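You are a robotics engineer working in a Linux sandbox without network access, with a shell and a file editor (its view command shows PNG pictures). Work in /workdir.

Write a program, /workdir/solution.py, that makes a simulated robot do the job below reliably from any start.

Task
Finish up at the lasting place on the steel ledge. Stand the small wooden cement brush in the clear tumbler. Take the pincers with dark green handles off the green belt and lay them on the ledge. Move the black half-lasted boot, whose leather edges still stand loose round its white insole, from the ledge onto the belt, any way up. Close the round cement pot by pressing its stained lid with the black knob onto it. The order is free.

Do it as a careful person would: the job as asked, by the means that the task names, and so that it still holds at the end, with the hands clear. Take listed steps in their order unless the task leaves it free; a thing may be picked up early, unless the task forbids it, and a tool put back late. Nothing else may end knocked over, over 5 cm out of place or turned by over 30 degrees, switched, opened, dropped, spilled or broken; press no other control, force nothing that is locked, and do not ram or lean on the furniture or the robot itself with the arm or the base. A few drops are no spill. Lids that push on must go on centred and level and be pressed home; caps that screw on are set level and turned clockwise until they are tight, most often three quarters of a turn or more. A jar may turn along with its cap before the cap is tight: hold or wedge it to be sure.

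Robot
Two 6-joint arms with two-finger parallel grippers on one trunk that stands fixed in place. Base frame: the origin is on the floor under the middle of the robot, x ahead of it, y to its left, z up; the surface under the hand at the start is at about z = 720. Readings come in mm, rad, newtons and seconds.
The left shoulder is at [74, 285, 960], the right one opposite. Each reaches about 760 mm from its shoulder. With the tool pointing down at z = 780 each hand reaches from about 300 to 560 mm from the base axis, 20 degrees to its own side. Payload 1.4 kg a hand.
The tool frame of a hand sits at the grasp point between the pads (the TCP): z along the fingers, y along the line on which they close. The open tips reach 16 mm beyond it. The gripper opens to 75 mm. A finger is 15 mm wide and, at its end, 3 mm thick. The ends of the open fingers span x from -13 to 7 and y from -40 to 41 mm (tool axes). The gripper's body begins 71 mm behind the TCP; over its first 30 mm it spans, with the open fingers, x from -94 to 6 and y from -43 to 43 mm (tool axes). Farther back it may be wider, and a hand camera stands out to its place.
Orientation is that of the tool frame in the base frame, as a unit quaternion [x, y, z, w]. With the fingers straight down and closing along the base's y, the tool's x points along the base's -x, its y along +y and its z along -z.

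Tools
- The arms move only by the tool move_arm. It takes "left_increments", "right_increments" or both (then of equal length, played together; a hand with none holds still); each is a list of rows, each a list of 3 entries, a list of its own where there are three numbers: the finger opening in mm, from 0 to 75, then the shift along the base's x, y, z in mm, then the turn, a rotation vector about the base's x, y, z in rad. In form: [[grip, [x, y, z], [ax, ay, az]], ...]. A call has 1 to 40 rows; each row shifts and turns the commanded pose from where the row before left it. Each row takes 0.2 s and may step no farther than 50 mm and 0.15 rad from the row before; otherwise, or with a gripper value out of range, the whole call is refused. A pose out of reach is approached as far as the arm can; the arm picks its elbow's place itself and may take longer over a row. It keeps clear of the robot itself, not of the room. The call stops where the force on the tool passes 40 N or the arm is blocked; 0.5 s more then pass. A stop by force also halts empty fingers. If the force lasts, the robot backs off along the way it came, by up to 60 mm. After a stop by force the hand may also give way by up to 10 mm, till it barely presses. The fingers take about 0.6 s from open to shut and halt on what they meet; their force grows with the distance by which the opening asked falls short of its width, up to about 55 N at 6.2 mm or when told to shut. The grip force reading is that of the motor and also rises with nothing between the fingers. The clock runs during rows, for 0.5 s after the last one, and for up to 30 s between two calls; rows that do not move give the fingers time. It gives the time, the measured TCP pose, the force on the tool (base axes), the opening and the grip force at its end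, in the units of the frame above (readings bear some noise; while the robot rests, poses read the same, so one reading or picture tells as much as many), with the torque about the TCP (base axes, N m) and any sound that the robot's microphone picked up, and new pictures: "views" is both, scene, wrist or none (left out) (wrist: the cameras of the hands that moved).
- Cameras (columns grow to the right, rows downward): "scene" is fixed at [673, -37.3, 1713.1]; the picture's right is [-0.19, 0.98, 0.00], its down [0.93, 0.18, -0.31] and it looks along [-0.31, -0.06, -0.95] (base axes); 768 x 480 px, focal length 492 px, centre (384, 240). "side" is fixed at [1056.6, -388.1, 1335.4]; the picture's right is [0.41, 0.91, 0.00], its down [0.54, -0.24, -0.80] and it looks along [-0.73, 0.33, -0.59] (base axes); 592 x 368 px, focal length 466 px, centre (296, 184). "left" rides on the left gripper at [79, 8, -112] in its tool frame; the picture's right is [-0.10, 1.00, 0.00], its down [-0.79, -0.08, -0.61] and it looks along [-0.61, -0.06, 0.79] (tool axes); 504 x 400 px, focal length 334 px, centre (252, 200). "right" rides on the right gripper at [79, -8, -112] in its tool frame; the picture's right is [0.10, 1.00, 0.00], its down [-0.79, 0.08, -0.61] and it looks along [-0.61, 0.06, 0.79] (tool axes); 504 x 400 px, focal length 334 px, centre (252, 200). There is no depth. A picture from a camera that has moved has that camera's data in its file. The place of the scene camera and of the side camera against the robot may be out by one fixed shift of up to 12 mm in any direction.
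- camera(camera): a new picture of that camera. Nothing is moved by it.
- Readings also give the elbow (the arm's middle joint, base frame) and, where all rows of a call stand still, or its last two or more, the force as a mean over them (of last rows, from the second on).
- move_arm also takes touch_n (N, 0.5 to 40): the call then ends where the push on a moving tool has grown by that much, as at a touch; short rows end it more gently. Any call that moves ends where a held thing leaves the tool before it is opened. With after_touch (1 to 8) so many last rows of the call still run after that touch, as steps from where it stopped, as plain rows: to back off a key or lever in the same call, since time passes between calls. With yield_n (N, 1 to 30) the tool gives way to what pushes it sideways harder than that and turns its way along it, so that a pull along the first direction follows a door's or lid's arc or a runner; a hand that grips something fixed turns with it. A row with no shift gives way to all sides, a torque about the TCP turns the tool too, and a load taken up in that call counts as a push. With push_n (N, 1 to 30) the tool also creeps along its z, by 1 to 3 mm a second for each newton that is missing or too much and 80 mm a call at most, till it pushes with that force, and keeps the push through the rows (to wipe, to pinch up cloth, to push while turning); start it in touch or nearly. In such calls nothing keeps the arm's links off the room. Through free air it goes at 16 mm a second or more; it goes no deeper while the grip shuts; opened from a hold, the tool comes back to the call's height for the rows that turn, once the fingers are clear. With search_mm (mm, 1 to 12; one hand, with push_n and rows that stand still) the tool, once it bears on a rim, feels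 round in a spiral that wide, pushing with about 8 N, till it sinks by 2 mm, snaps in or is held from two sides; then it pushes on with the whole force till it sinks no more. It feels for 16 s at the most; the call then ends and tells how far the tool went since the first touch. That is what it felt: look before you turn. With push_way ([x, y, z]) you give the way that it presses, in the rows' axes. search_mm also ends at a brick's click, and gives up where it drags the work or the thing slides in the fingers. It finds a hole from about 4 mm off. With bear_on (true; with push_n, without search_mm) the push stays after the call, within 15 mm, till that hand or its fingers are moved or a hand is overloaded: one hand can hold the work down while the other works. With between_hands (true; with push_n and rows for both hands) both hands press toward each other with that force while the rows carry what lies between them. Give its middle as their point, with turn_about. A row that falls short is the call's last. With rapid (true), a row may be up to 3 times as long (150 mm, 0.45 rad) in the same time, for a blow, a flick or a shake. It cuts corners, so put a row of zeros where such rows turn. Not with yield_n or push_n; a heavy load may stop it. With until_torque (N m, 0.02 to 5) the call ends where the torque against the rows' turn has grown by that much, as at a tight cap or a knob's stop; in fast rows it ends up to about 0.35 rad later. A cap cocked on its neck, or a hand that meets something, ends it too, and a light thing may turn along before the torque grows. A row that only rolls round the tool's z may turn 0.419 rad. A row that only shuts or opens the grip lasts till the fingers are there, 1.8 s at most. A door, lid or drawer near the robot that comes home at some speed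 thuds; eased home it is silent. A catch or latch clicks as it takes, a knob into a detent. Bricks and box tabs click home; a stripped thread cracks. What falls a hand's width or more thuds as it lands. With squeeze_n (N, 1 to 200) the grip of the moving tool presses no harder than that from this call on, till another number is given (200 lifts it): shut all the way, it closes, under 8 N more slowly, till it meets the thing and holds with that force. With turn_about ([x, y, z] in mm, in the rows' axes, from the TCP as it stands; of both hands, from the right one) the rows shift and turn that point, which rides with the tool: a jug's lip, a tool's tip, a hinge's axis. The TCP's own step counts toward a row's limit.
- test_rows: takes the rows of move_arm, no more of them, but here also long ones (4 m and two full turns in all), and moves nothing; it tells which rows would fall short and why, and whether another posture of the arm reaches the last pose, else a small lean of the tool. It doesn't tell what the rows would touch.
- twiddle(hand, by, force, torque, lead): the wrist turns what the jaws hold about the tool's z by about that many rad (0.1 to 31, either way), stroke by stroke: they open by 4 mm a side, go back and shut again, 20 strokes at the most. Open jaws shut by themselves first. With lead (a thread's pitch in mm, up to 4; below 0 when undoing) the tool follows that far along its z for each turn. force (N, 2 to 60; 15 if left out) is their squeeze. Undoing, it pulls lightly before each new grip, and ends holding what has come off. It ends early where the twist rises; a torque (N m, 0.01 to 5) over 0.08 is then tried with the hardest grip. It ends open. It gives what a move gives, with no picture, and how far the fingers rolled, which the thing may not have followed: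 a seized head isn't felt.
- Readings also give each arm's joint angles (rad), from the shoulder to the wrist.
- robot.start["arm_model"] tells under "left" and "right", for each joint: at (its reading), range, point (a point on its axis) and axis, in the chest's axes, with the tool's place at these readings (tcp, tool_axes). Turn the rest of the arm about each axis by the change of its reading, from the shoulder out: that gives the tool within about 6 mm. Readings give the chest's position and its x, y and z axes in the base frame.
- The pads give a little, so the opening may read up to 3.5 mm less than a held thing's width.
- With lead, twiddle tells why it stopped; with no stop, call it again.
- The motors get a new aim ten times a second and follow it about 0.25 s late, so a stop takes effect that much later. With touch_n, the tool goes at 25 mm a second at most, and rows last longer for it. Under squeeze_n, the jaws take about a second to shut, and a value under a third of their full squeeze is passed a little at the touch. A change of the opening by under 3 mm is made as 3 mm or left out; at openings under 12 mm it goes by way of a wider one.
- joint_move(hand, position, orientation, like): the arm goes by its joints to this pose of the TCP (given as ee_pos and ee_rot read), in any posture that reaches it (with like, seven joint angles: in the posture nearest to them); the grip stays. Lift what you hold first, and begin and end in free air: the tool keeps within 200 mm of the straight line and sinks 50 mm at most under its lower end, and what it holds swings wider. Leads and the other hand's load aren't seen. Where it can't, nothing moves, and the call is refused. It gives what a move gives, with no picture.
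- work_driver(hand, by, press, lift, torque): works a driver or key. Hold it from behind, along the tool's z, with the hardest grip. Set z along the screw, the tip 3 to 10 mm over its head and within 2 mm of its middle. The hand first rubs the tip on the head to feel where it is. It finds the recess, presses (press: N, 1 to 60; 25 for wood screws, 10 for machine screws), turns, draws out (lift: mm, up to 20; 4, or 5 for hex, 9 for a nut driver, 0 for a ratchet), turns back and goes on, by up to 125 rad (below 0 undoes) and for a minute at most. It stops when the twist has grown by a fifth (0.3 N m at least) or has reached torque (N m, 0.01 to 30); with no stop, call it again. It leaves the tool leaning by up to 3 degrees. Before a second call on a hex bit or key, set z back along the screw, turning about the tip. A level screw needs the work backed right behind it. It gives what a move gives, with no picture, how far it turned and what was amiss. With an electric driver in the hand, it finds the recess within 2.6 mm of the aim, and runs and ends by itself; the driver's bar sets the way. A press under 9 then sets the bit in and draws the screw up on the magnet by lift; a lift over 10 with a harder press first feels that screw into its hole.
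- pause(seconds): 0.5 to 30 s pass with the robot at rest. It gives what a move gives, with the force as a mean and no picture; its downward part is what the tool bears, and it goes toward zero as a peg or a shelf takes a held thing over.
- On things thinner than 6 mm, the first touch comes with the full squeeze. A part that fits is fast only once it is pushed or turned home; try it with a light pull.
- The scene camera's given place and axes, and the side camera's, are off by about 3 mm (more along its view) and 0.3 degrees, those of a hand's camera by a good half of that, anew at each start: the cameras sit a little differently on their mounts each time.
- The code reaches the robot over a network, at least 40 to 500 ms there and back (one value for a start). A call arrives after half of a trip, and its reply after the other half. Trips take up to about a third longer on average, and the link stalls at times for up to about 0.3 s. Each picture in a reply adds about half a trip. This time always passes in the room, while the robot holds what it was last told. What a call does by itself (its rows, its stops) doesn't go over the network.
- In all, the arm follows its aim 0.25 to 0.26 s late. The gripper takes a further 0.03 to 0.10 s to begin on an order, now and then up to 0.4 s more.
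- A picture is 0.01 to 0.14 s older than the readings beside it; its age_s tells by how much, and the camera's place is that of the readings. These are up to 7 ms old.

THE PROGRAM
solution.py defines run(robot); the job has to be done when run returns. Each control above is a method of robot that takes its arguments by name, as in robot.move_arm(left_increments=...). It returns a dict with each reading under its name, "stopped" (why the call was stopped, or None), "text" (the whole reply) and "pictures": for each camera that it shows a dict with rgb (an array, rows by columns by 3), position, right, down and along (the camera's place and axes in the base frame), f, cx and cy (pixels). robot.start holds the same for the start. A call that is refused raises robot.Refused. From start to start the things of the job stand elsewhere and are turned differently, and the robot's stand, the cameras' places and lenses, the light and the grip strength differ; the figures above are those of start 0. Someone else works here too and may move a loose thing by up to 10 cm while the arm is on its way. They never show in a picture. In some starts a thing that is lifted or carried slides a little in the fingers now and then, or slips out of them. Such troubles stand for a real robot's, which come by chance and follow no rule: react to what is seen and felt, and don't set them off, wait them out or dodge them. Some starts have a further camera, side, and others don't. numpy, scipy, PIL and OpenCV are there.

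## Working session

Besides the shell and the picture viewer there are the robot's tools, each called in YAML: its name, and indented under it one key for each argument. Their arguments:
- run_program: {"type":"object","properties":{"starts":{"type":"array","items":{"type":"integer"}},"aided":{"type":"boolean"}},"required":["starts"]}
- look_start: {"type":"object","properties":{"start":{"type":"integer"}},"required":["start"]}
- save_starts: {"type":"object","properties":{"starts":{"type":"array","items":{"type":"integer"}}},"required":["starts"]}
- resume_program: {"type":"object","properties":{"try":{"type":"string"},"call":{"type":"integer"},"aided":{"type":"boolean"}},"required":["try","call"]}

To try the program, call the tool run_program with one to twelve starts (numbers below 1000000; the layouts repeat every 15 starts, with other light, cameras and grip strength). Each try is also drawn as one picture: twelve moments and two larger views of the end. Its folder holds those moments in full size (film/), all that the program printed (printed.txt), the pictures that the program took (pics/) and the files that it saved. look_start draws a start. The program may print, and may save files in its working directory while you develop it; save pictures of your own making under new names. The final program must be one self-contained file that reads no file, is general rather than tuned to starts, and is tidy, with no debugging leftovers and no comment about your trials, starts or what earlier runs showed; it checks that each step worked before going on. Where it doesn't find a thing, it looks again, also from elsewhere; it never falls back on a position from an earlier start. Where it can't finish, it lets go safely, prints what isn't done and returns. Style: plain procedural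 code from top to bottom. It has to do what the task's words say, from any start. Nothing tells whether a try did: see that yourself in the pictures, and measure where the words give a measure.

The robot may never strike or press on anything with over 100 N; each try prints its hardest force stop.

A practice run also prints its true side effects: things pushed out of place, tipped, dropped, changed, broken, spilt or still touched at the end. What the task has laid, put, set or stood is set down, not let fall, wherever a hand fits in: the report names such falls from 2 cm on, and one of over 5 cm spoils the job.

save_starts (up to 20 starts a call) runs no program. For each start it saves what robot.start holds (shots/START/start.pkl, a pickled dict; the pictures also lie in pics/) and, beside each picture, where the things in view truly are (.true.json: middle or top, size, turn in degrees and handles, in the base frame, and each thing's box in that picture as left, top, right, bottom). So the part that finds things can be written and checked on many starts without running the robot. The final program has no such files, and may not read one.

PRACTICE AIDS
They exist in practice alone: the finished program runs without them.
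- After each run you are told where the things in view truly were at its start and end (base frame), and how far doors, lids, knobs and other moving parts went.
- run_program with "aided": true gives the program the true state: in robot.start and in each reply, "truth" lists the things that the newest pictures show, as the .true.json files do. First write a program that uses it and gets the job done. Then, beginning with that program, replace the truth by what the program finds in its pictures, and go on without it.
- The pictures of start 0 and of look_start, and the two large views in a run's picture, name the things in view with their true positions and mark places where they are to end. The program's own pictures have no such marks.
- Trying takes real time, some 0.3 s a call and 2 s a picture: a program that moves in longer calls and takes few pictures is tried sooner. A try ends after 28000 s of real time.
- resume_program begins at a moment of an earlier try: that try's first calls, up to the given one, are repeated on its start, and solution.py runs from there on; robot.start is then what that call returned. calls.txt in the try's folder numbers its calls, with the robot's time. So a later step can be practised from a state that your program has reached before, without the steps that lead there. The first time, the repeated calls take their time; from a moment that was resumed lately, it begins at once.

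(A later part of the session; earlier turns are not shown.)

View /tmp/m0.png

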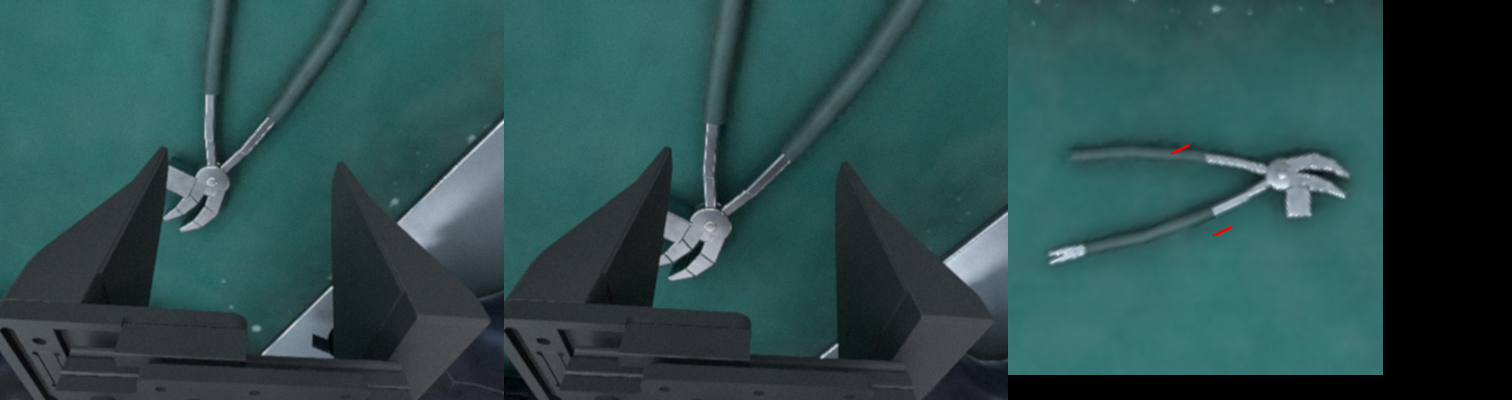

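```bash
cd /workdir/dev; ls; wc -l p*.py dbg.py; cat mk.sh; cat p1_core.py
```

```text
cl.py
dbg.py
dump.py
ed.py
jl.py
mk.sh
mkdata.py
mks.py
nt.sh
off.py
old
p1_core.py
p2_calib.py
p3_see.py
p4_plan.py
p5_task.py
p6_jobs.py
sh.py
t1.py
t10.py
t11.py
t12.py
t13.py
t14.py
t15.py
t16.py
t17.py
t2.py
t3.py
t4.py
t5.py
t6.py
t7.py
t8.py
t9.py
t_plan.py
t_scene.py
x_body.py
x_cal.py
x_lid.py
x_s.py
  262 p1_core.py
  183 p2_calib.py
  210 p3_see.py
  120 p4_plan.py
  366 p5_task.py
  388 p6_jobs.py
   32 dbg.py
 1561 total
cd /workdir/dev
if [ "$1" = final ]; then cat p[0-9]_*.py | grep -v '^ *probe(' > ../solution.py; else cat p[0-9]_*.py dbg.py $1 > ../solution.py; fi
python -m py_compile ../solution.py
from itertools import product

import cv2
import numpy as np
from scipy.optimize import least_squares, minimize
from scipy.spatial.transform import Rotation

BELT_Z = 716.0
LEDGE_Z = 720.0
LEDGE_WIDTH = 223.0
POT_RIM_Z = 782.0
TUMBLER_RIM_Z = 812.0
TUMBLER_FLOOR_Z = 732.0
TRIES = 8
UP = np.array([0.0, 0.0, 1.0])
DOWN = np.diag([-1.0, 1.0, -1.0])
JOINTS = [0, 1, 3, 4, 5, 6]
# Likely size of an arm's errors: joint zeros, tool turn, tool shift, base shift, sag of three joints, give at a stretch.
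ERROR_SPREAD = np.r_[np.radians([0.7, 1, 2, 5, 2, 3]), np.radians([0.3] * 3), [2] * 3, [15] * 3,
                     np.radians([1, 1.5, 2]), 4, 6]

# Outlines from above, in mm: (stuff, stroke width or 0 for a polygon, points).
# The brush's x runs to its bristles, the boot's to its toe, the pincers' from their balance point to their jaws.
BRUSH = [("wood", 0, [(-85, -4.5), (37, -4.5), (37, 4.5), (-85, 4.5)]),
         ("steel", 0, [(37, -8), (57, -8), (57, 8), (37, 8)]),
         ("wood", 0, [(57, -9), (85, -9), (85, 9), (57, 9)])]
BOOT = [("bulk", 0, [(44, 0), (37, -14), (0, -19), (-198, -19), (-203, 10), (-191, 70), (-191, 124), (-76, 124),
                      (-82, 85), (-76, 62), (-62, 48), (-38, 33), (-10, 23), (33, 15)]),
        ("steel", 0, [(-12, -18), (-20, -38), (-168, -38), (-175, -18)])]
TOE = [(5, -22), (28, -19), (42, -13), (48, -1), (45, 9), (36, 16), (12, 21), (-10, 26), (-34, 34)]


def pincers_shape(spread, flip):
    """The pincers with their handles spread by an angle; flip -1 turns them over."""
    parts = [("steel", 6, 1, [(-10, -5), (-55, -15)]), ("handle", 10, 1, [(-60, -16), (-108, -22), (-162, -21)]),
             ("steel", 9, 1, [(-168, -21), (-184, -20)]),
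             ("steel", 6, -1, [(-10, 5), (-55, 15)]), ("handle", 10, -1, [(-60, 16), (-106, 21), (-158, 21)]),
             ("steel", 22, 0, [(0, 0), (22, 0)]), ("steel", 20, 0, [(26, -2), (44, -14)]),
             ("steel", 0, 0, [(-1, -12), (18, -15), (15, -37), (-4, -34)])]
    shape = []
    for stuff, width, side, points in parts:
        c, s = np.cos(side * spread / 2), np.sin(side * spread / 2)
        shape.append((stuff, width, np.array(points) @ [[c, s], [-s, c]] * [1, flip] + [62, 0]))
    return shape


SHAPES = {"brush": [BRUSH], "boot": [BOOT],
          "pincers": [pincers_shape(spread, flip) for spread in (0.0, 0.23) for flip in (1, -1)]}
RING_RADIUS = {"lid": 45.8, "pot": 40.5, "tumbler": 38.8}
POT_EDGES = [(38.8, 1), (41.6, 0)]
LID_EDGES = [(46.0, 0)]
LID_HEIGHT = 12.0  # of its flat top; the knob's head is centred KNOB_HEIGHT above that
KNOB_HEIGHT = 17.0
LID_SINK = 7.0  # how far its skirt goes down over the pot
# How high over the bench the point lies that stands for a thing's place.
PLACE_HEIGHT = {"lid": LID_HEIGHT, "brush": 4.5, "pincers": 10.0, "boot": 40.0}
# From how far back along the fingers a thing is looked at, twice, before it is taken.
STANDOFFS = {"lid": (90, 35), "brush": (90, 35), "pincers": (90, 35), "boot": (125, 70)}
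# The least and the most of a ring's inside that each kind of stuff may cover.
ENCLOSED = {"lid": {"wood": (0.1, 0.7), "black": (0.0, 0.4)}, "pot": {"black": (0.7, 1.0)},
            "tumbler": {"wood": (0.0, 0.35), "black": (0.0, 0.75)}}


# ---------------------------------------------------------------- geometry

def turn(vector):
    return cv2.Rodrigues(np.array(vector, float))[0]


def turn_of(matrix):
    return Rotation.from_matrix(matrix).as_rotvec()


def about_z(angle):
    return turn([0.0, 0.0, angle])


def heading(angle):
    return np.array([np.cos(angle), np.sin(angle), 0.0])


def wrap(angle):
    return (angle + np.pi) % (2 * np.pi) - np.pi


def attitude(yaw, out=0.0, side=0.0, roll=0.0):
    """Tool pointing down, rolled, then leaning to the left of and out along the heading yaw."""
    return about_z(yaw) @ turn([0, -out, 0]) @ turn([side, 0, 0]) @ about_z(roll) @ DOWN


# ---------------------------------------------------------------- arm model

def make_arm(start, hand):
    model = start["arm_model"][hand]
    chest = np.array(start["chest position"])
    axes = np.array(model["axis"], float)[JOINTS]
    arm = {"hand": hand,
           "at": np.array(model["at"])[JOINTS],
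           "range": np.array(model["range"])[JOINTS],
           "points": np.array(model["point"])[JOINTS] + chest,
           "axes": axes / np.linalg.norm(axes, axis=1)[:, None],
           "tcp": np.array(model["tcp"]) + chest,
           "tool": Rotation.from_matrix(np.array(model["tool_axes"]).T).as_matrix(),
           "error": np.zeros(len(ERROR_SPREAD)), "sightings": [], "grip": 75.0, "load": np.zeros((0, 3)),
           "snaps": 0, "adrift": False}
    take_readings(arm, start)
    arm["aim"] = arm["read"]
    return arm


def forward(arm, q, error=None):
    """TCP, tool axes, joint points and joint axes: as read, or with the errors as they truly are."""
    rot, shift, points, axes = np.eye(3), np.zeros(3), [], []
    if error is not None:
        lean = np.cumsum(q[1:4])
        levers = np.array([0.66, 0.63, 0.35]) * np.sin(lean - [0, 0.24, 0])
        q, shift = q + error[:6], error[12:15]
        q[1:4] += error[15:18] * np.cumsum(levers[::-1])[::-1]
    for point, axis, angle in zip(arm["points"], arm["axes"], q - arm["at"]):
        points.append(rot @ point + shift)
        axes.append(rot @ axis)
        step = turn(axis * angle)
        shift = shift + rot @ (point - step @ point)
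        rot = rot @ step
    tcp, tool = rot @ arm["tcp"] + shift, rot @ arm["tool"]
    if error is not None:
        give = (heading(q[0]) * (error[18] - 150 * error[3]) + UP * error[19]) * np.exp((0.5 - q[2]) / 0.45)
        tcp, tool = tcp + tool @ error[9:12] + give, tool @ turn(error[6:9])
    return tcp, tool, np.array(points), np.array(axes)


def inverse(arm, p, rot, q, error, margin=0.04):
    """Joint angles near q that reach the pose, or None."""
    low, high = arm["range"][:, 0] + margin, arm["range"][:, 1] - margin
    low[2], high[2] = 0.33 + 2.5 * margin, 2.68 - margin  # the elbow neither stretches nor folds all the way
    last = np.inf
    for i in range(40):
        p_now, rot_now, points, axes = forward(arm, q, error)
        miss = np.r_[p - p_now, 200 * cv2.Rodrigues(rot @ rot_now.T)[0].ravel()]
        size = np.linalg.norm(miss)
        if size < 0.05:
            return q
        if i > 6 and size > 0.98 * last:
            break
        last = size
        jac = np.c_[np.cross(axes, p_now - points), 200 * axes].T
        step = np.linalg.solve(jac.T @ jac + 10 * np.eye(6), jac.T @ miss)
        q = np.clip(q + step * min(1.0, 0.5 / np.abs(step).max()), low, high)
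    return None


def bearing_of(arm, point):
    """The direction in which a point lies from the arm's foot."""
    return np.arctan2(*(point - arm["points"][0])[1::-1])


def reach(arm, p, rot, margin=0.1):
    """Joint angles for a true pose, in the elbow-up posture, or None."""
    swing = bearing_of(arm, p - 240 * rot[:, 2] - 44 * rot[:, 0]) * arm["axes"][0, 2]
    return inverse(arm, np.array(p, float), rot, np.array([swing, 0.6, 1.5, 0.8, 1.57, 0.0]), arm["error"], margin)


def take_readings(arm, reply):
    hand = arm["hand"]
    arm["read"] = (np.array(reply[hand + "_ee_pos"]), Rotation.from_quat(reply[hand + "_ee_rot"]).as_matrix())
    rough = np.array(reply[hand + "_joint angles"])[JOINTS]
    fine = inverse(arm, *arm["read"], rough, None, -0.1)
    arm["q"] = rough if fine is None else fine
    arm["width"] = reply[hand + "_width"]
    arm["force"] = np.array(reply[hand + "_contact_force"])
    arm["snaps"] += "snap" in str(reply.get("heard"))


def where(arm):
    """The true TCP and tool axes."""
    return forward(arm, arm["q"], arm["error"])[:2]


# ---------------------------------------------------------------- moving

class Trouble(Exception):
    """A step cannot go on as planned."""


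def play(robot, arm, poses, may_stop=False, **options):
    """Run the commanded pose through the given poses (in the readings' terms), one a row."""
    rows, (p, rot) = [], arm["aim"]
    for p_next, rot_next in poses:
        shift, twist = p_next - p, turn_of(rot_next @ rot.T)
        parts = int(max(np.linalg.norm(shift) / 48, np.linalg.norm(twist) / 0.145)) + 1
        rows += [[float(arm["grip"]), (shift / parts).tolist(), (twist / parts).tolist()]] * parts
        p, rot = p_next, rot_next
    for first in range(0, len(rows), 40):
        reply = robot.move_arm(**{arm["hand"] + "_increments": rows[first:first + 40]}, **options)
        take_readings(arm, reply)
        if reply["stopped"]:
            break
    astray = np.linalg.norm(p - arm["read"][0]) > 60 or np.linalg.norm(turn_of(rot @ arm["read"][1].T)) > 0.2
    arm["aim"] = arm["read"] if reply["stopped"] or astray else (p, rot)
    arm["adrift"] = not reply["stopped"] and (astray or arm["adrift"])
    if reply["stopped"] and not may_stop:
        raise Trouble("the arm stopped: " + str(reply["stopped"]))
    return reply


def line(arm, q, p, rot, step):
    """Joint angles along the straight way from q to a true pose, or None."""
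    p0, rot0 = forward(arm, q, arm["error"])[:2]
    twist = turn_of(rot @ rot0.T)
    count = int(max(np.linalg.norm(p - p0), 280 * np.linalg.norm(twist)) / step) + 1
    path = []
    for share in np.arange(1, count + 1) / count:
        q = inverse(arm, p0 + share * (p - p0), turn(share * twist) @ rot0, q, arm["error"])
        if q is None:
            return None
        path.append(q)
    return path


def follow(robot, arm, path, keep_lead=False, **options):
    """Move through joint angles; keep_lead keeps the command's present lead over the reading."""
    lead, lead_rot = np.zeros(3), np.eye(3)
    if keep_lead:
        lead, lead_rot = arm["aim"][0] - arm["read"][0], arm["aim"][1] @ arm["read"][1].T
    poses = [forward(arm, q)[:2] for q in path]
    return play(robot, arm, [(p + lead, lead_rot @ rot) for p, rot in poses], **options)


def go(robot, arm, p, rot, step=15.0, keep_lead=True, **options):
    """Move straight to a true pose."""
    path = line(arm, arm["q"], np.array(p, float), rot, step)
    if path is None:
        raise Trouble("a pose is out of reach")
    return follow(robot, arm, path, keep_lead, **options)


def settle(robot, arm, p, rot, within=1.0, tries=5):
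    """In free air, work the joints' friction off until the tool rests at the pose."""
    for _ in range(tries):
        p_now, rot_now = where(arm)
        if np.linalg.norm(p - p_now) < within and np.linalg.norm(turn_of(rot @ rot_now.T)) < 0.012 * within:
            break
        go(robot, arm, p, rot)


def nudge(robot, arm, shift, rows=3, **options):
    """Shift the command, whether or not the tool can follow."""
    p, rot = arm["aim"]
    return play(robot, arm, [(p + np.multiply(shift, row / rows), rot) for row in range(1, rows + 1)], **options)


def touch_down(robot, arm, z):
    """Lead the tool down till it bears on the bench, which it should meet at the height z."""
    for _ in range(7):
        if where(arm)[0][2] < z - 7 or arm["force"][2] > 8:
            break
        nudge(robot, arm, -4 * UP, 2)


def grip(robot, arm, opening, rows=4):
    arm["grip"] = opening
    play(robot, arm, [arm["aim"]] * rows, may_stop=True)
```

```bash
cd /workdir/dev; cat p5_task.py
```

```text
# ---------------------------------------------------------------- getting ready

PARKED = {"left": (np.array([170.0, 560.0, 980.0]), attitude(1.1)),
          "right": (np.array([200.0, -560.0, 980.0]), attitude(-1.0))}
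# Poses from which the hand's camera sees much of the belt, with the arm in many postures.
CALIBRATION_POSES = [((450, -320, 920), (0, 0.25)), ((430, -260, 890), (0.1, 0.3, 0, 0.3)), ((580, -300, 890), (0, 0.75)),
                     ((590, -330, 880), (0, 0.8, 0, 1.4)), ((540, -330, 850), (0, 0.45, 0, 1.2)),
                     ((530, -330, 890), (0, 0.02)), ((350, -370, 890), (-0.1, 0.25)),
                     ((520, -60, 900), (0.6, 0.8, 0, -1.4)), ((400, -100, 900), (0.6, 0.25, 0, -1.0)),
                     ((420, -330, 930), (0, 0.1)), ((560, -200, 930), (0.2, 0.2))]


def look(robot, arm):
    take_readings(arm, robot.pause(seconds=0.5))
    return hand_view(robot, arm)


def get_ready(robot, site):
    """Park both arms, find the ledge, and learn where the right hand truly is from the belt's grain."""
    arm, unknown = site["arm"], np.full(MAP_GRID[3:], 870, np.float32)
    for each in (make_arm(robot.start, "left"), arm):
        travel(robot, each, *PARKED[each["hand"]], unknown)
    scene = scene_view(robot, 3)
    site["edge"], site["chart"] = find_ledge_edge(scene), belt_grain(scene)
    take_stock(site, scene)
    heights = height_map(site, margin=30) + 25
    for point, angles in CALIBRATION_POSES * 2:
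        pose = (np.array(point, float), attitude(*angles))
        if len(arm["sightings"]) < 9 and feasible(arm, [pose], heights, 75):
            travel(robot, arm, *pose, heights)
            sight_belt(arm, look(robot, arm), site["chart"])
    if len(arm["sightings"]) < 3:
        raise Trouble("the hand's camera cannot be matched to the belt")


def park(robot, site):
    """Take the arm out of the scene camera's way; from a cramped place it first rises."""
    arm = site["arm"]
    for _ in range(3):
        try:
            travel(robot, arm, *PARKED["right"], height_map(site))
            break
        except Trouble:
            nudge(robot, arm, 50 * UP, 4, may_stop=True)
    if np.linalg.norm(arm["aim"][0] - arm["read"][0]) > 20 or arm["adrift"]:
        p, rot = arm["read"]
        take_readings(arm, robot.joint_move(hand="right", position=p.tolist(), like=np.insert(arm["q"], 2, 0).tolist(),
                                            orientation=Rotation.from_matrix(rot).as_quat().tolist()))
        arm["aim"], arm["adrift"] = (p, rot), False


# ---------------------------------------------------------------- taking stock

NAMES = ("pot", "lid", "tumbler", "brush", "pincers", "boot")


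def on_ledge(site, points, margin):
    across = past_edge(site["edge"], points)
    return (across < -margin) & (across > margin - LEDGE_WIDTH)


def recognise(site, view, things):
    """Add what a view shows, of the things not yet found, to things."""
    edge, last = site["edge"], site["last"]
    bench = np.array([np.polyval(edge, -150) + 90, -150.0, 0.0])

    def ring(name, z, admit):
        return find_round(view, edge, name, bench, 510, z, admit)

    def standing(places):
        return on_ledge(site, places, 20)

    def keep(name, found, least, **facts):
        if found["score"] > least:
            things.setdefault(name, dict(found, **facts))

    if "pot" not in things or "lid" not in things:
        pot = ring("pot", POT_RIM_Z, standing)
        loose = ring("lid", BELT_Z + LID_HEIGHT + 1, lambda places: past_edge(edge, places) > -LEDGE_WIDTH)
        capping = ring("lid", POT_RIM_Z + LID_HEIGHT - LID_SINK / 2, standing)
        if capping["score"] > loose["score"] - 0.1 and pot["score"] < 0.5 and "pot" not in things:
            keep("lid", capping, 0.35, radius=46, top=815.0, on_pot=True)
            keep("pot", capping, 0.35, radius=42, top=POT_RIM_Z, at=at_height(capping["at"][None], POT_RIM_Z)[0])
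        else:
            keep("lid", loose, 0.45, radius=46, top=755.0, on_pot=False)
            keep("pot", pot, 0.45, radius=42, top=POT_RIM_Z)
    if "tumbler" not in things:
        pot_at = things["pot"]["at"] if "pot" in things else np.zeros(3)
        found = ring("tumbler", TUMBLER_RIM_Z,
                     lambda places: standing(places) & (np.linalg.norm((places - pot_at)[..., :2], axis=-1) > 75))
        keep("tumbler", found, 0.42, radius=40, top=TUMBLER_RIM_Z)
    if "brush" not in things and "tumbler" in things:
        found = find_standing_brush(view, edge, things["tumbler"]["at"])
        keep("brush", found, 0.55, radius=55, top=905.0, yaw=0.0, at=(found["at"] + things["tumbler"]["at"]) / 2)
    if "brush" not in things:
        keep("brush", find_flat(view, edge, "brush", bench, 440), 0.22, top=730.0)
    if "pincers" not in things and "pincers" in last:
        keep("pincers", find_flat(view, edge, "pincers", last["pincers"]["at"], 40, last["pincers"]["yaw"], 0.6), 0.5, top=739.0)
    if "pincers" not in things:
        keep("pincers", find_flat(view, edge, "pincers", bench, 420), 0.42, top=739.0)
    if "boot" not in things:
        near = last["boot"]["at"] if "boot" in last else bench - [230, 80, 0]
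        found = find_flat(view, edge, "boot", near, 135 if "boot" in last else 170)
        keep("boot", found, 0.45, top=803.0)


def take_stock(site, scene):
    site["things"] = {}
    recognise(site, scene, site["things"])
    site["strangers"] = map_strangers(scene, site["edge"], site["things"])
    site["last"].update(site["things"])


def hover_pose(arm, point, heights, height):
    """A pose from which the hand's camera looks down on a point."""
    for out, back in product(np.arange(0.0, 1.0, 0.1), (height, height + 60)):
        rot = attitude(bearing_of(arm, point), out)
        pose = (point - back * rot[:, 2], rot)
        if feasible(arm, [pose], heights + 20, 75):
            return pose
    return None


def survey(robot, site):
    """With the arm out of the way, find all things; look for missing ones with the hand's camera."""
    arm = site["arm"]
    park(robot, site)
    scene = scene_view(robot, 2)
    take_stock(site, scene)
    spots = [site["last"][name]["at"] for name in NAMES if name in site["last"] and name not in site["things"]]
    spots += [[np.polyval(site["edge"], y) + x, y, LEDGE_Z] for x, y in product((-130, 40, 190), (-450, -270, -90, 90))]
    for spot in spots:
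        if len(site["things"]) == len(NAMES):
            break
        heights = np.maximum(height_map(site), 815)
        pose = hover_pose(arm, np.array([spot[0], spot[1], 770.0]), heights, 160)
        if pose:
            travel(robot, arm, *pose, heights)
            recognise(site, look(robot, arm), site["things"])
    site["strangers"] = map_strangers(scene, site["edge"], site["things"])
    site["last"].update(site["things"])


def check_place(site, view, name, slack):
    """Refine a thing's place from a close view; it must lie within slack of where it was."""
    thing = site["things"][name]
    if name == "boot":
        found = find_toe(view, thing, slack + 10)
    elif "shape" in thing:
        found = find_flat(view, site["edge"], name, thing["at"], slack + 20, thing["yaw"], 0.1, [thing["shape"]])
        sight = (thing["at"] - view["at"]) / (view["at"] - thing["at"])[2] * [1, 1, 0]
        slant = np.linalg.norm(sight) + 1e-6  # a slanting view tells little about the distance along it
        found["at"] -= np.clip(slant - 0.6, 0, 1) * sight * ((found["at"] - thing["at"]) @ sight) / slant ** 2
    else:
        found = find_round(view, site["edge"], name, thing["at"], slack + 15, thing["at"][2])
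    shift = np.linalg.norm((found["at"] - thing["at"])[:2])
    probe('check %s %s %.2f/%.2f' % (name, (found["at"] - thing["at"])[:2], found["score"], found["seen"]), None, site, None)
    if found["score"] < 0.35 * max(found["seen"], 0.12) or shift > slack:
        raise Trouble("the %s has moved" % name)
    if name == "pot":
        found["at"] = fit_ring(view, found["at"], np.eye(3), POT_EDGES, [1, 1, 1, 0, 0])[0]
    if name == "lid":
        found["at"] = fit_ring(view, found["at"], np.eye(3), LID_EDGES, [1, 1, 1] + [thing["on_pot"]] * 2)[0]
    thing.update(at=found["at"], yaw=found["yaw"])
    return thing


def look_at(robot, site, name):
    """Refine a thing's place from where the hand is; far out on the belt, the hand's own place too."""
    arm = site["arm"]
    view = look(robot, arm)
    if name == "pincers":
        sight_belt(arm, view, site["chart"])
    check_place(site, place_view(view, arm), name, 42 if name == "pot" else 28)


def inspect(robot, site, name):
    """Confirm a thing's place from above."""
    arm, thing, heights = site["arm"], site["things"][name], height_map(site)
    pose = hover_pose(arm, thing["at"], heights, 100)
    if not pose:
        raise Trouble("the %s cannot be looked at" % name)
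    travel(robot, arm, *pose, heights)
    look_at(robot, site, name)


# ---------------------------------------------------------------- picking up and setting down

PAD = np.array([-5.0, 0.0, 9.0])


def grasps(point, opening, twists, outs, sides, floor=None):
    """Ways to take a point (in the thing's frame), the most upright first; with floor, the tips reach down to it."""
    tips = np.array([(x, y * (opening / 2 + 3), 16) for x in (-13, 2) for y in (1, -1)])
    ways = []
    for twist, out, side in product(twists, outs, sides):
        rot = about_z(twist) @ turn([side, 0, 0]) @ attitude(0, out)
        tcp = np.array(point, float) - rot @ PAD
        if floor is not None:
            tcp[2] = floor - (tips @ rot.T)[:, 2].min()
        skew = abs(wrap(2 * (twist - twists[0])) / 2)
        ways.append({"tcp": tcp, "rot": rot, "opening": opening, "touch": floor is not None,
                     "cost": abs(out - outs[0]) + 2.5 * abs(side) + 1.5 * skew})
    return sorted(ways, key=lambda way: way["cost"])


def grasp_pose(thing, way, back=0.0, up=0.0):
    """The tool's pose for a grasp, drawn back along the fingers or raised."""
    spin = about_z(thing["yaw"])
    return thing["at"] + spin @ (way["tcp"] - back * way["rot"][:, 2]) + up * UP, spin @ way["rot"]


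def usable(site, name, ways, rise):
    """Those ways to grasp a thing, and raise it, for which there is reach and room."""
    thing, heights = site["things"][name], height_map(site, name, 5)
    for way in ways:
        poses = [grasp_pose(thing, way), grasp_pose(thing, way, back=STANDOFFS[name][0]), grasp_pose(thing, way, up=rise)]
        barred = any(np.abs(poses[0][1] - rot).max() < 0.04 for rot in site["barred"])
        if not barred and feasible(site["arm"], poses, heights, way["opening"]):
            yield way


def pick(robot, site, name, way, widths):
    """Come down on a thing, looking at it on the way, and shut the fingers; widths: what they then should read."""
    arm, thing = site["arm"], site["things"][name]
    high, low = STANDOFFS[name]
    arm["grip"] = way["opening"]
    travel(robot, arm, *grasp_pose(thing, way, back=high), height_map(site))
    look_at(robot, site, name)
    go(robot, arm, *grasp_pose(thing, way, back=low))
    settle(robot, arm, *grasp_pose(thing, way, back=low), within=2.5, tries=2)
    check_place(site, look(robot, arm), name, 20)
    go(robot, arm, *grasp_pose(thing, way, back=12), step=8, touch_n=20)
    settle(robot, arm, *grasp_pose(thing, way, back=12), within=2.5 if way["touch"] else 1.5, tries=3)
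    p, rot = grasp_pose(thing, way)
    go(robot, arm, p, rot, step=4)
    if way["touch"]:
        touch_down(robot, arm, p[2])
    else:
        settle(robot, arm, p, rot, within=1.5, tries=2)
    probe('down %s' % (where(arm)[0] - p), robot, site, None)
    if where(arm)[0][2] > p[2] + 9:
        site["barred"].append(rot)
        raise Trouble("the fingers do not get down round the %s" % name)
    grip(robot, arm, 0, 6)
    p, rot = where(arm)
    arm["load"] = (at_height(outline(thing), thing["at"][2] - PLACE_HEIGHT[name]) - p) @ rot
    probe('shut %.1f' % arm["width"], None, site, None)
    site["held"] = {"name": name, "thing": site["things"].pop(name), "way": way, "widths": widths, "pose": (p, rot)}
    check_grip(site)


def check_grip(site):
    held = site["held"]
    if not held["widths"][0] < site["arm"]["width"] < held["widths"][1]:
        raise Trouble("the %s is not in the fingers as it should be" % held["name"])


def raise_load(robot, site, rise):
    """Lift what has just been taken; at the end of the arm's reach, slantwise."""
    arm, (p, rot) = site["arm"], site["held"]["pose"]
    goals = [p + rise * UP - inward * heading(arm["q"][0]) for inward in (0, 10, 25, -10)]
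    goal = next((goal for goal in goals if line(arm, arm["q"], goal, rot, 7)), goals[0])
    go(robot, arm, goal, rot, step=7, keep_lead=False)
    settle(robot, arm, goal, rot, within=6, tries=2)
    check_grip(site)


def held_pose(site, at, yaw, up=0.0):
    """The tool's pose that brings the held thing to a place and yaw."""
    thing, (p, rot) = site["held"]["thing"], site["held"]["pose"]
    spin = about_z(yaw - thing["yaw"])
    return at + spin @ (p - thing["at"]) + up * UP, spin @ rot


def back_off(robot, arm, distance):
    """Draw the hand back along its fingers, as far of the distance as it can go."""
    p, rot = where(arm)
    for share, way in product((1.0, 0.6, 0.3), (-rot[:, 2], UP)):
        if line(arm, arm["q"], p + share * distance * way, rot, 12):
            go(robot, arm, p + share * distance * way, rot, step=12, keep_lead=False, may_stop=True)
            return


def release(robot, site, opening, at=None, yaw=None):
    """Open the fingers and draw back; the thing is then taken to lie at the given place."""
    arm, held = site["arm"], site["held"]
    grip(robot, arm, opening)
    site["held"], arm["load"] = None, np.zeros((0, 3))
    if at is not None:
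        site["things"][held["name"]] = site["last"][held["name"]] = dict(held["thing"], at=at, yaw=yaw)
    back_off(robot, arm, STANDOFFS[held["name"]][0])


def set_down(robot, site, at, yaw):
    """From just above, lower the held thing till it rests at a place, and let go."""
    arm = site["arm"]
    go(robot, arm, *held_pose(site, at, yaw, 10), step=6)
    settle(robot, arm, *held_pose(site, at, yaw, 10), within=3, tries=2)
    go(robot, arm, *held_pose(site, at, yaw, -4), step=3, may_stop=True)
    release(robot, site, min(site["held"]["way"]["opening"], arm["width"] + 24), at, yaw)


def free_places(site, name, middles, yaws, fits, heights):
    """Places and yaws at which a thing's footprint is free and fits(points) holds all over it."""
    local = outline(dict(site["things"][name], at=np.zeros(3), yaw=0.0))[::3]
    local = np.vstack([local, local * 0.5])
    for yaw in yaws:
        points = middles[:, None] + local @ about_z(yaw).T
        good = np.all(fits(points) & (height_under(heights, points) <= LEDGE_Z), 1)
        for middle in middles[good]:
            yield np.array([*middle[:2], floor_at(site["edge"], middle) + PLACE_HEIGHT[name]]), yaw


def carry(robot, site, name, ways, widths, places, rise=45):
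    """Move a thing to the best of the places, given as (cost, place, yaw), that goes with a grasp."""
    arm, thing, heights = site["arm"], site["things"][name], height_map(site, name)
    places = sorted(places, key=lambda place: place[0])
    for way in usable(site, name, ways, rise):
        p, rot = grasp_pose(thing, way)
        laden = dict(arm, width=widths[1], grip=0, load=(at_height(outline(thing), BELT_Z) - p) @ rot)
        start, options = reach(arm, p + rise * UP, rot), []
        for cost, at, yaw in places[:600]:
            poses = [grasp_pose({"at": at, "yaw": yaw}, way, *offset) for offset in ((0, rise), (0, 0), (60, 0))]
            if len(options) < 25 and feasible(arm, poses, heights, way["opening"]):
                options.append((cost + 700 * route(laden, start, reach(arm, *poses[0]), heights, 30)[1], at, yaw))
        cost, at, yaw = min(options, key=lambda option: option[0], default=(np.inf, None, None))
        if cost < np.inf:
            pick(robot, site, name, way, widths)
            raise_load(robot, site, rise)
            travel(robot, arm, *held_pose(site, at, yaw, rise), heights)
            check_grip(site)
            set_down(robot, site, at, yaw)
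            return True
    return False


def bench_places(site, across, along):
    return np.array([(np.polyval(site["edge"], y) + x, y, 0.0) for x, y in product(across, along)])


def put_back(robot, site):
    arm, held = site["arm"], site["held"]
    at, yaw = held["thing"]["at"], held["thing"]["yaw"]
    if np.linalg.norm(where(arm)[0] - held["pose"][0]) > 65:
        travel(robot, arm, *held_pose(site, at, yaw, 45), height_map(site))
    set_down(robot, site, at, yaw)


def let_go_safely(robot, site):
    """After trouble: put back what is still held, or else lower it where it is, and get the hand clear."""
    arm, held = site["arm"], site["held"]
    if held and arm["width"] > 3 and held["name"] != "boot":
        try:
            put_back(robot, site)
        except Trouble as trouble:
            print("Trouble in putting the %s back: %s" % (held["name"], trouble))
    if site["held"]:
        drop = where(arm)[0][2] - held["pose"][0][2] + 4
        if arm["width"] > 3 and drop > 0:
            nudge(robot, arm, -drop * UP, int(drop / 4) + 1, may_stop=True, touch_n=15)
        release(robot, site, held["way"]["opening"])
    else:
        back_off(robot, arm, 50)
```

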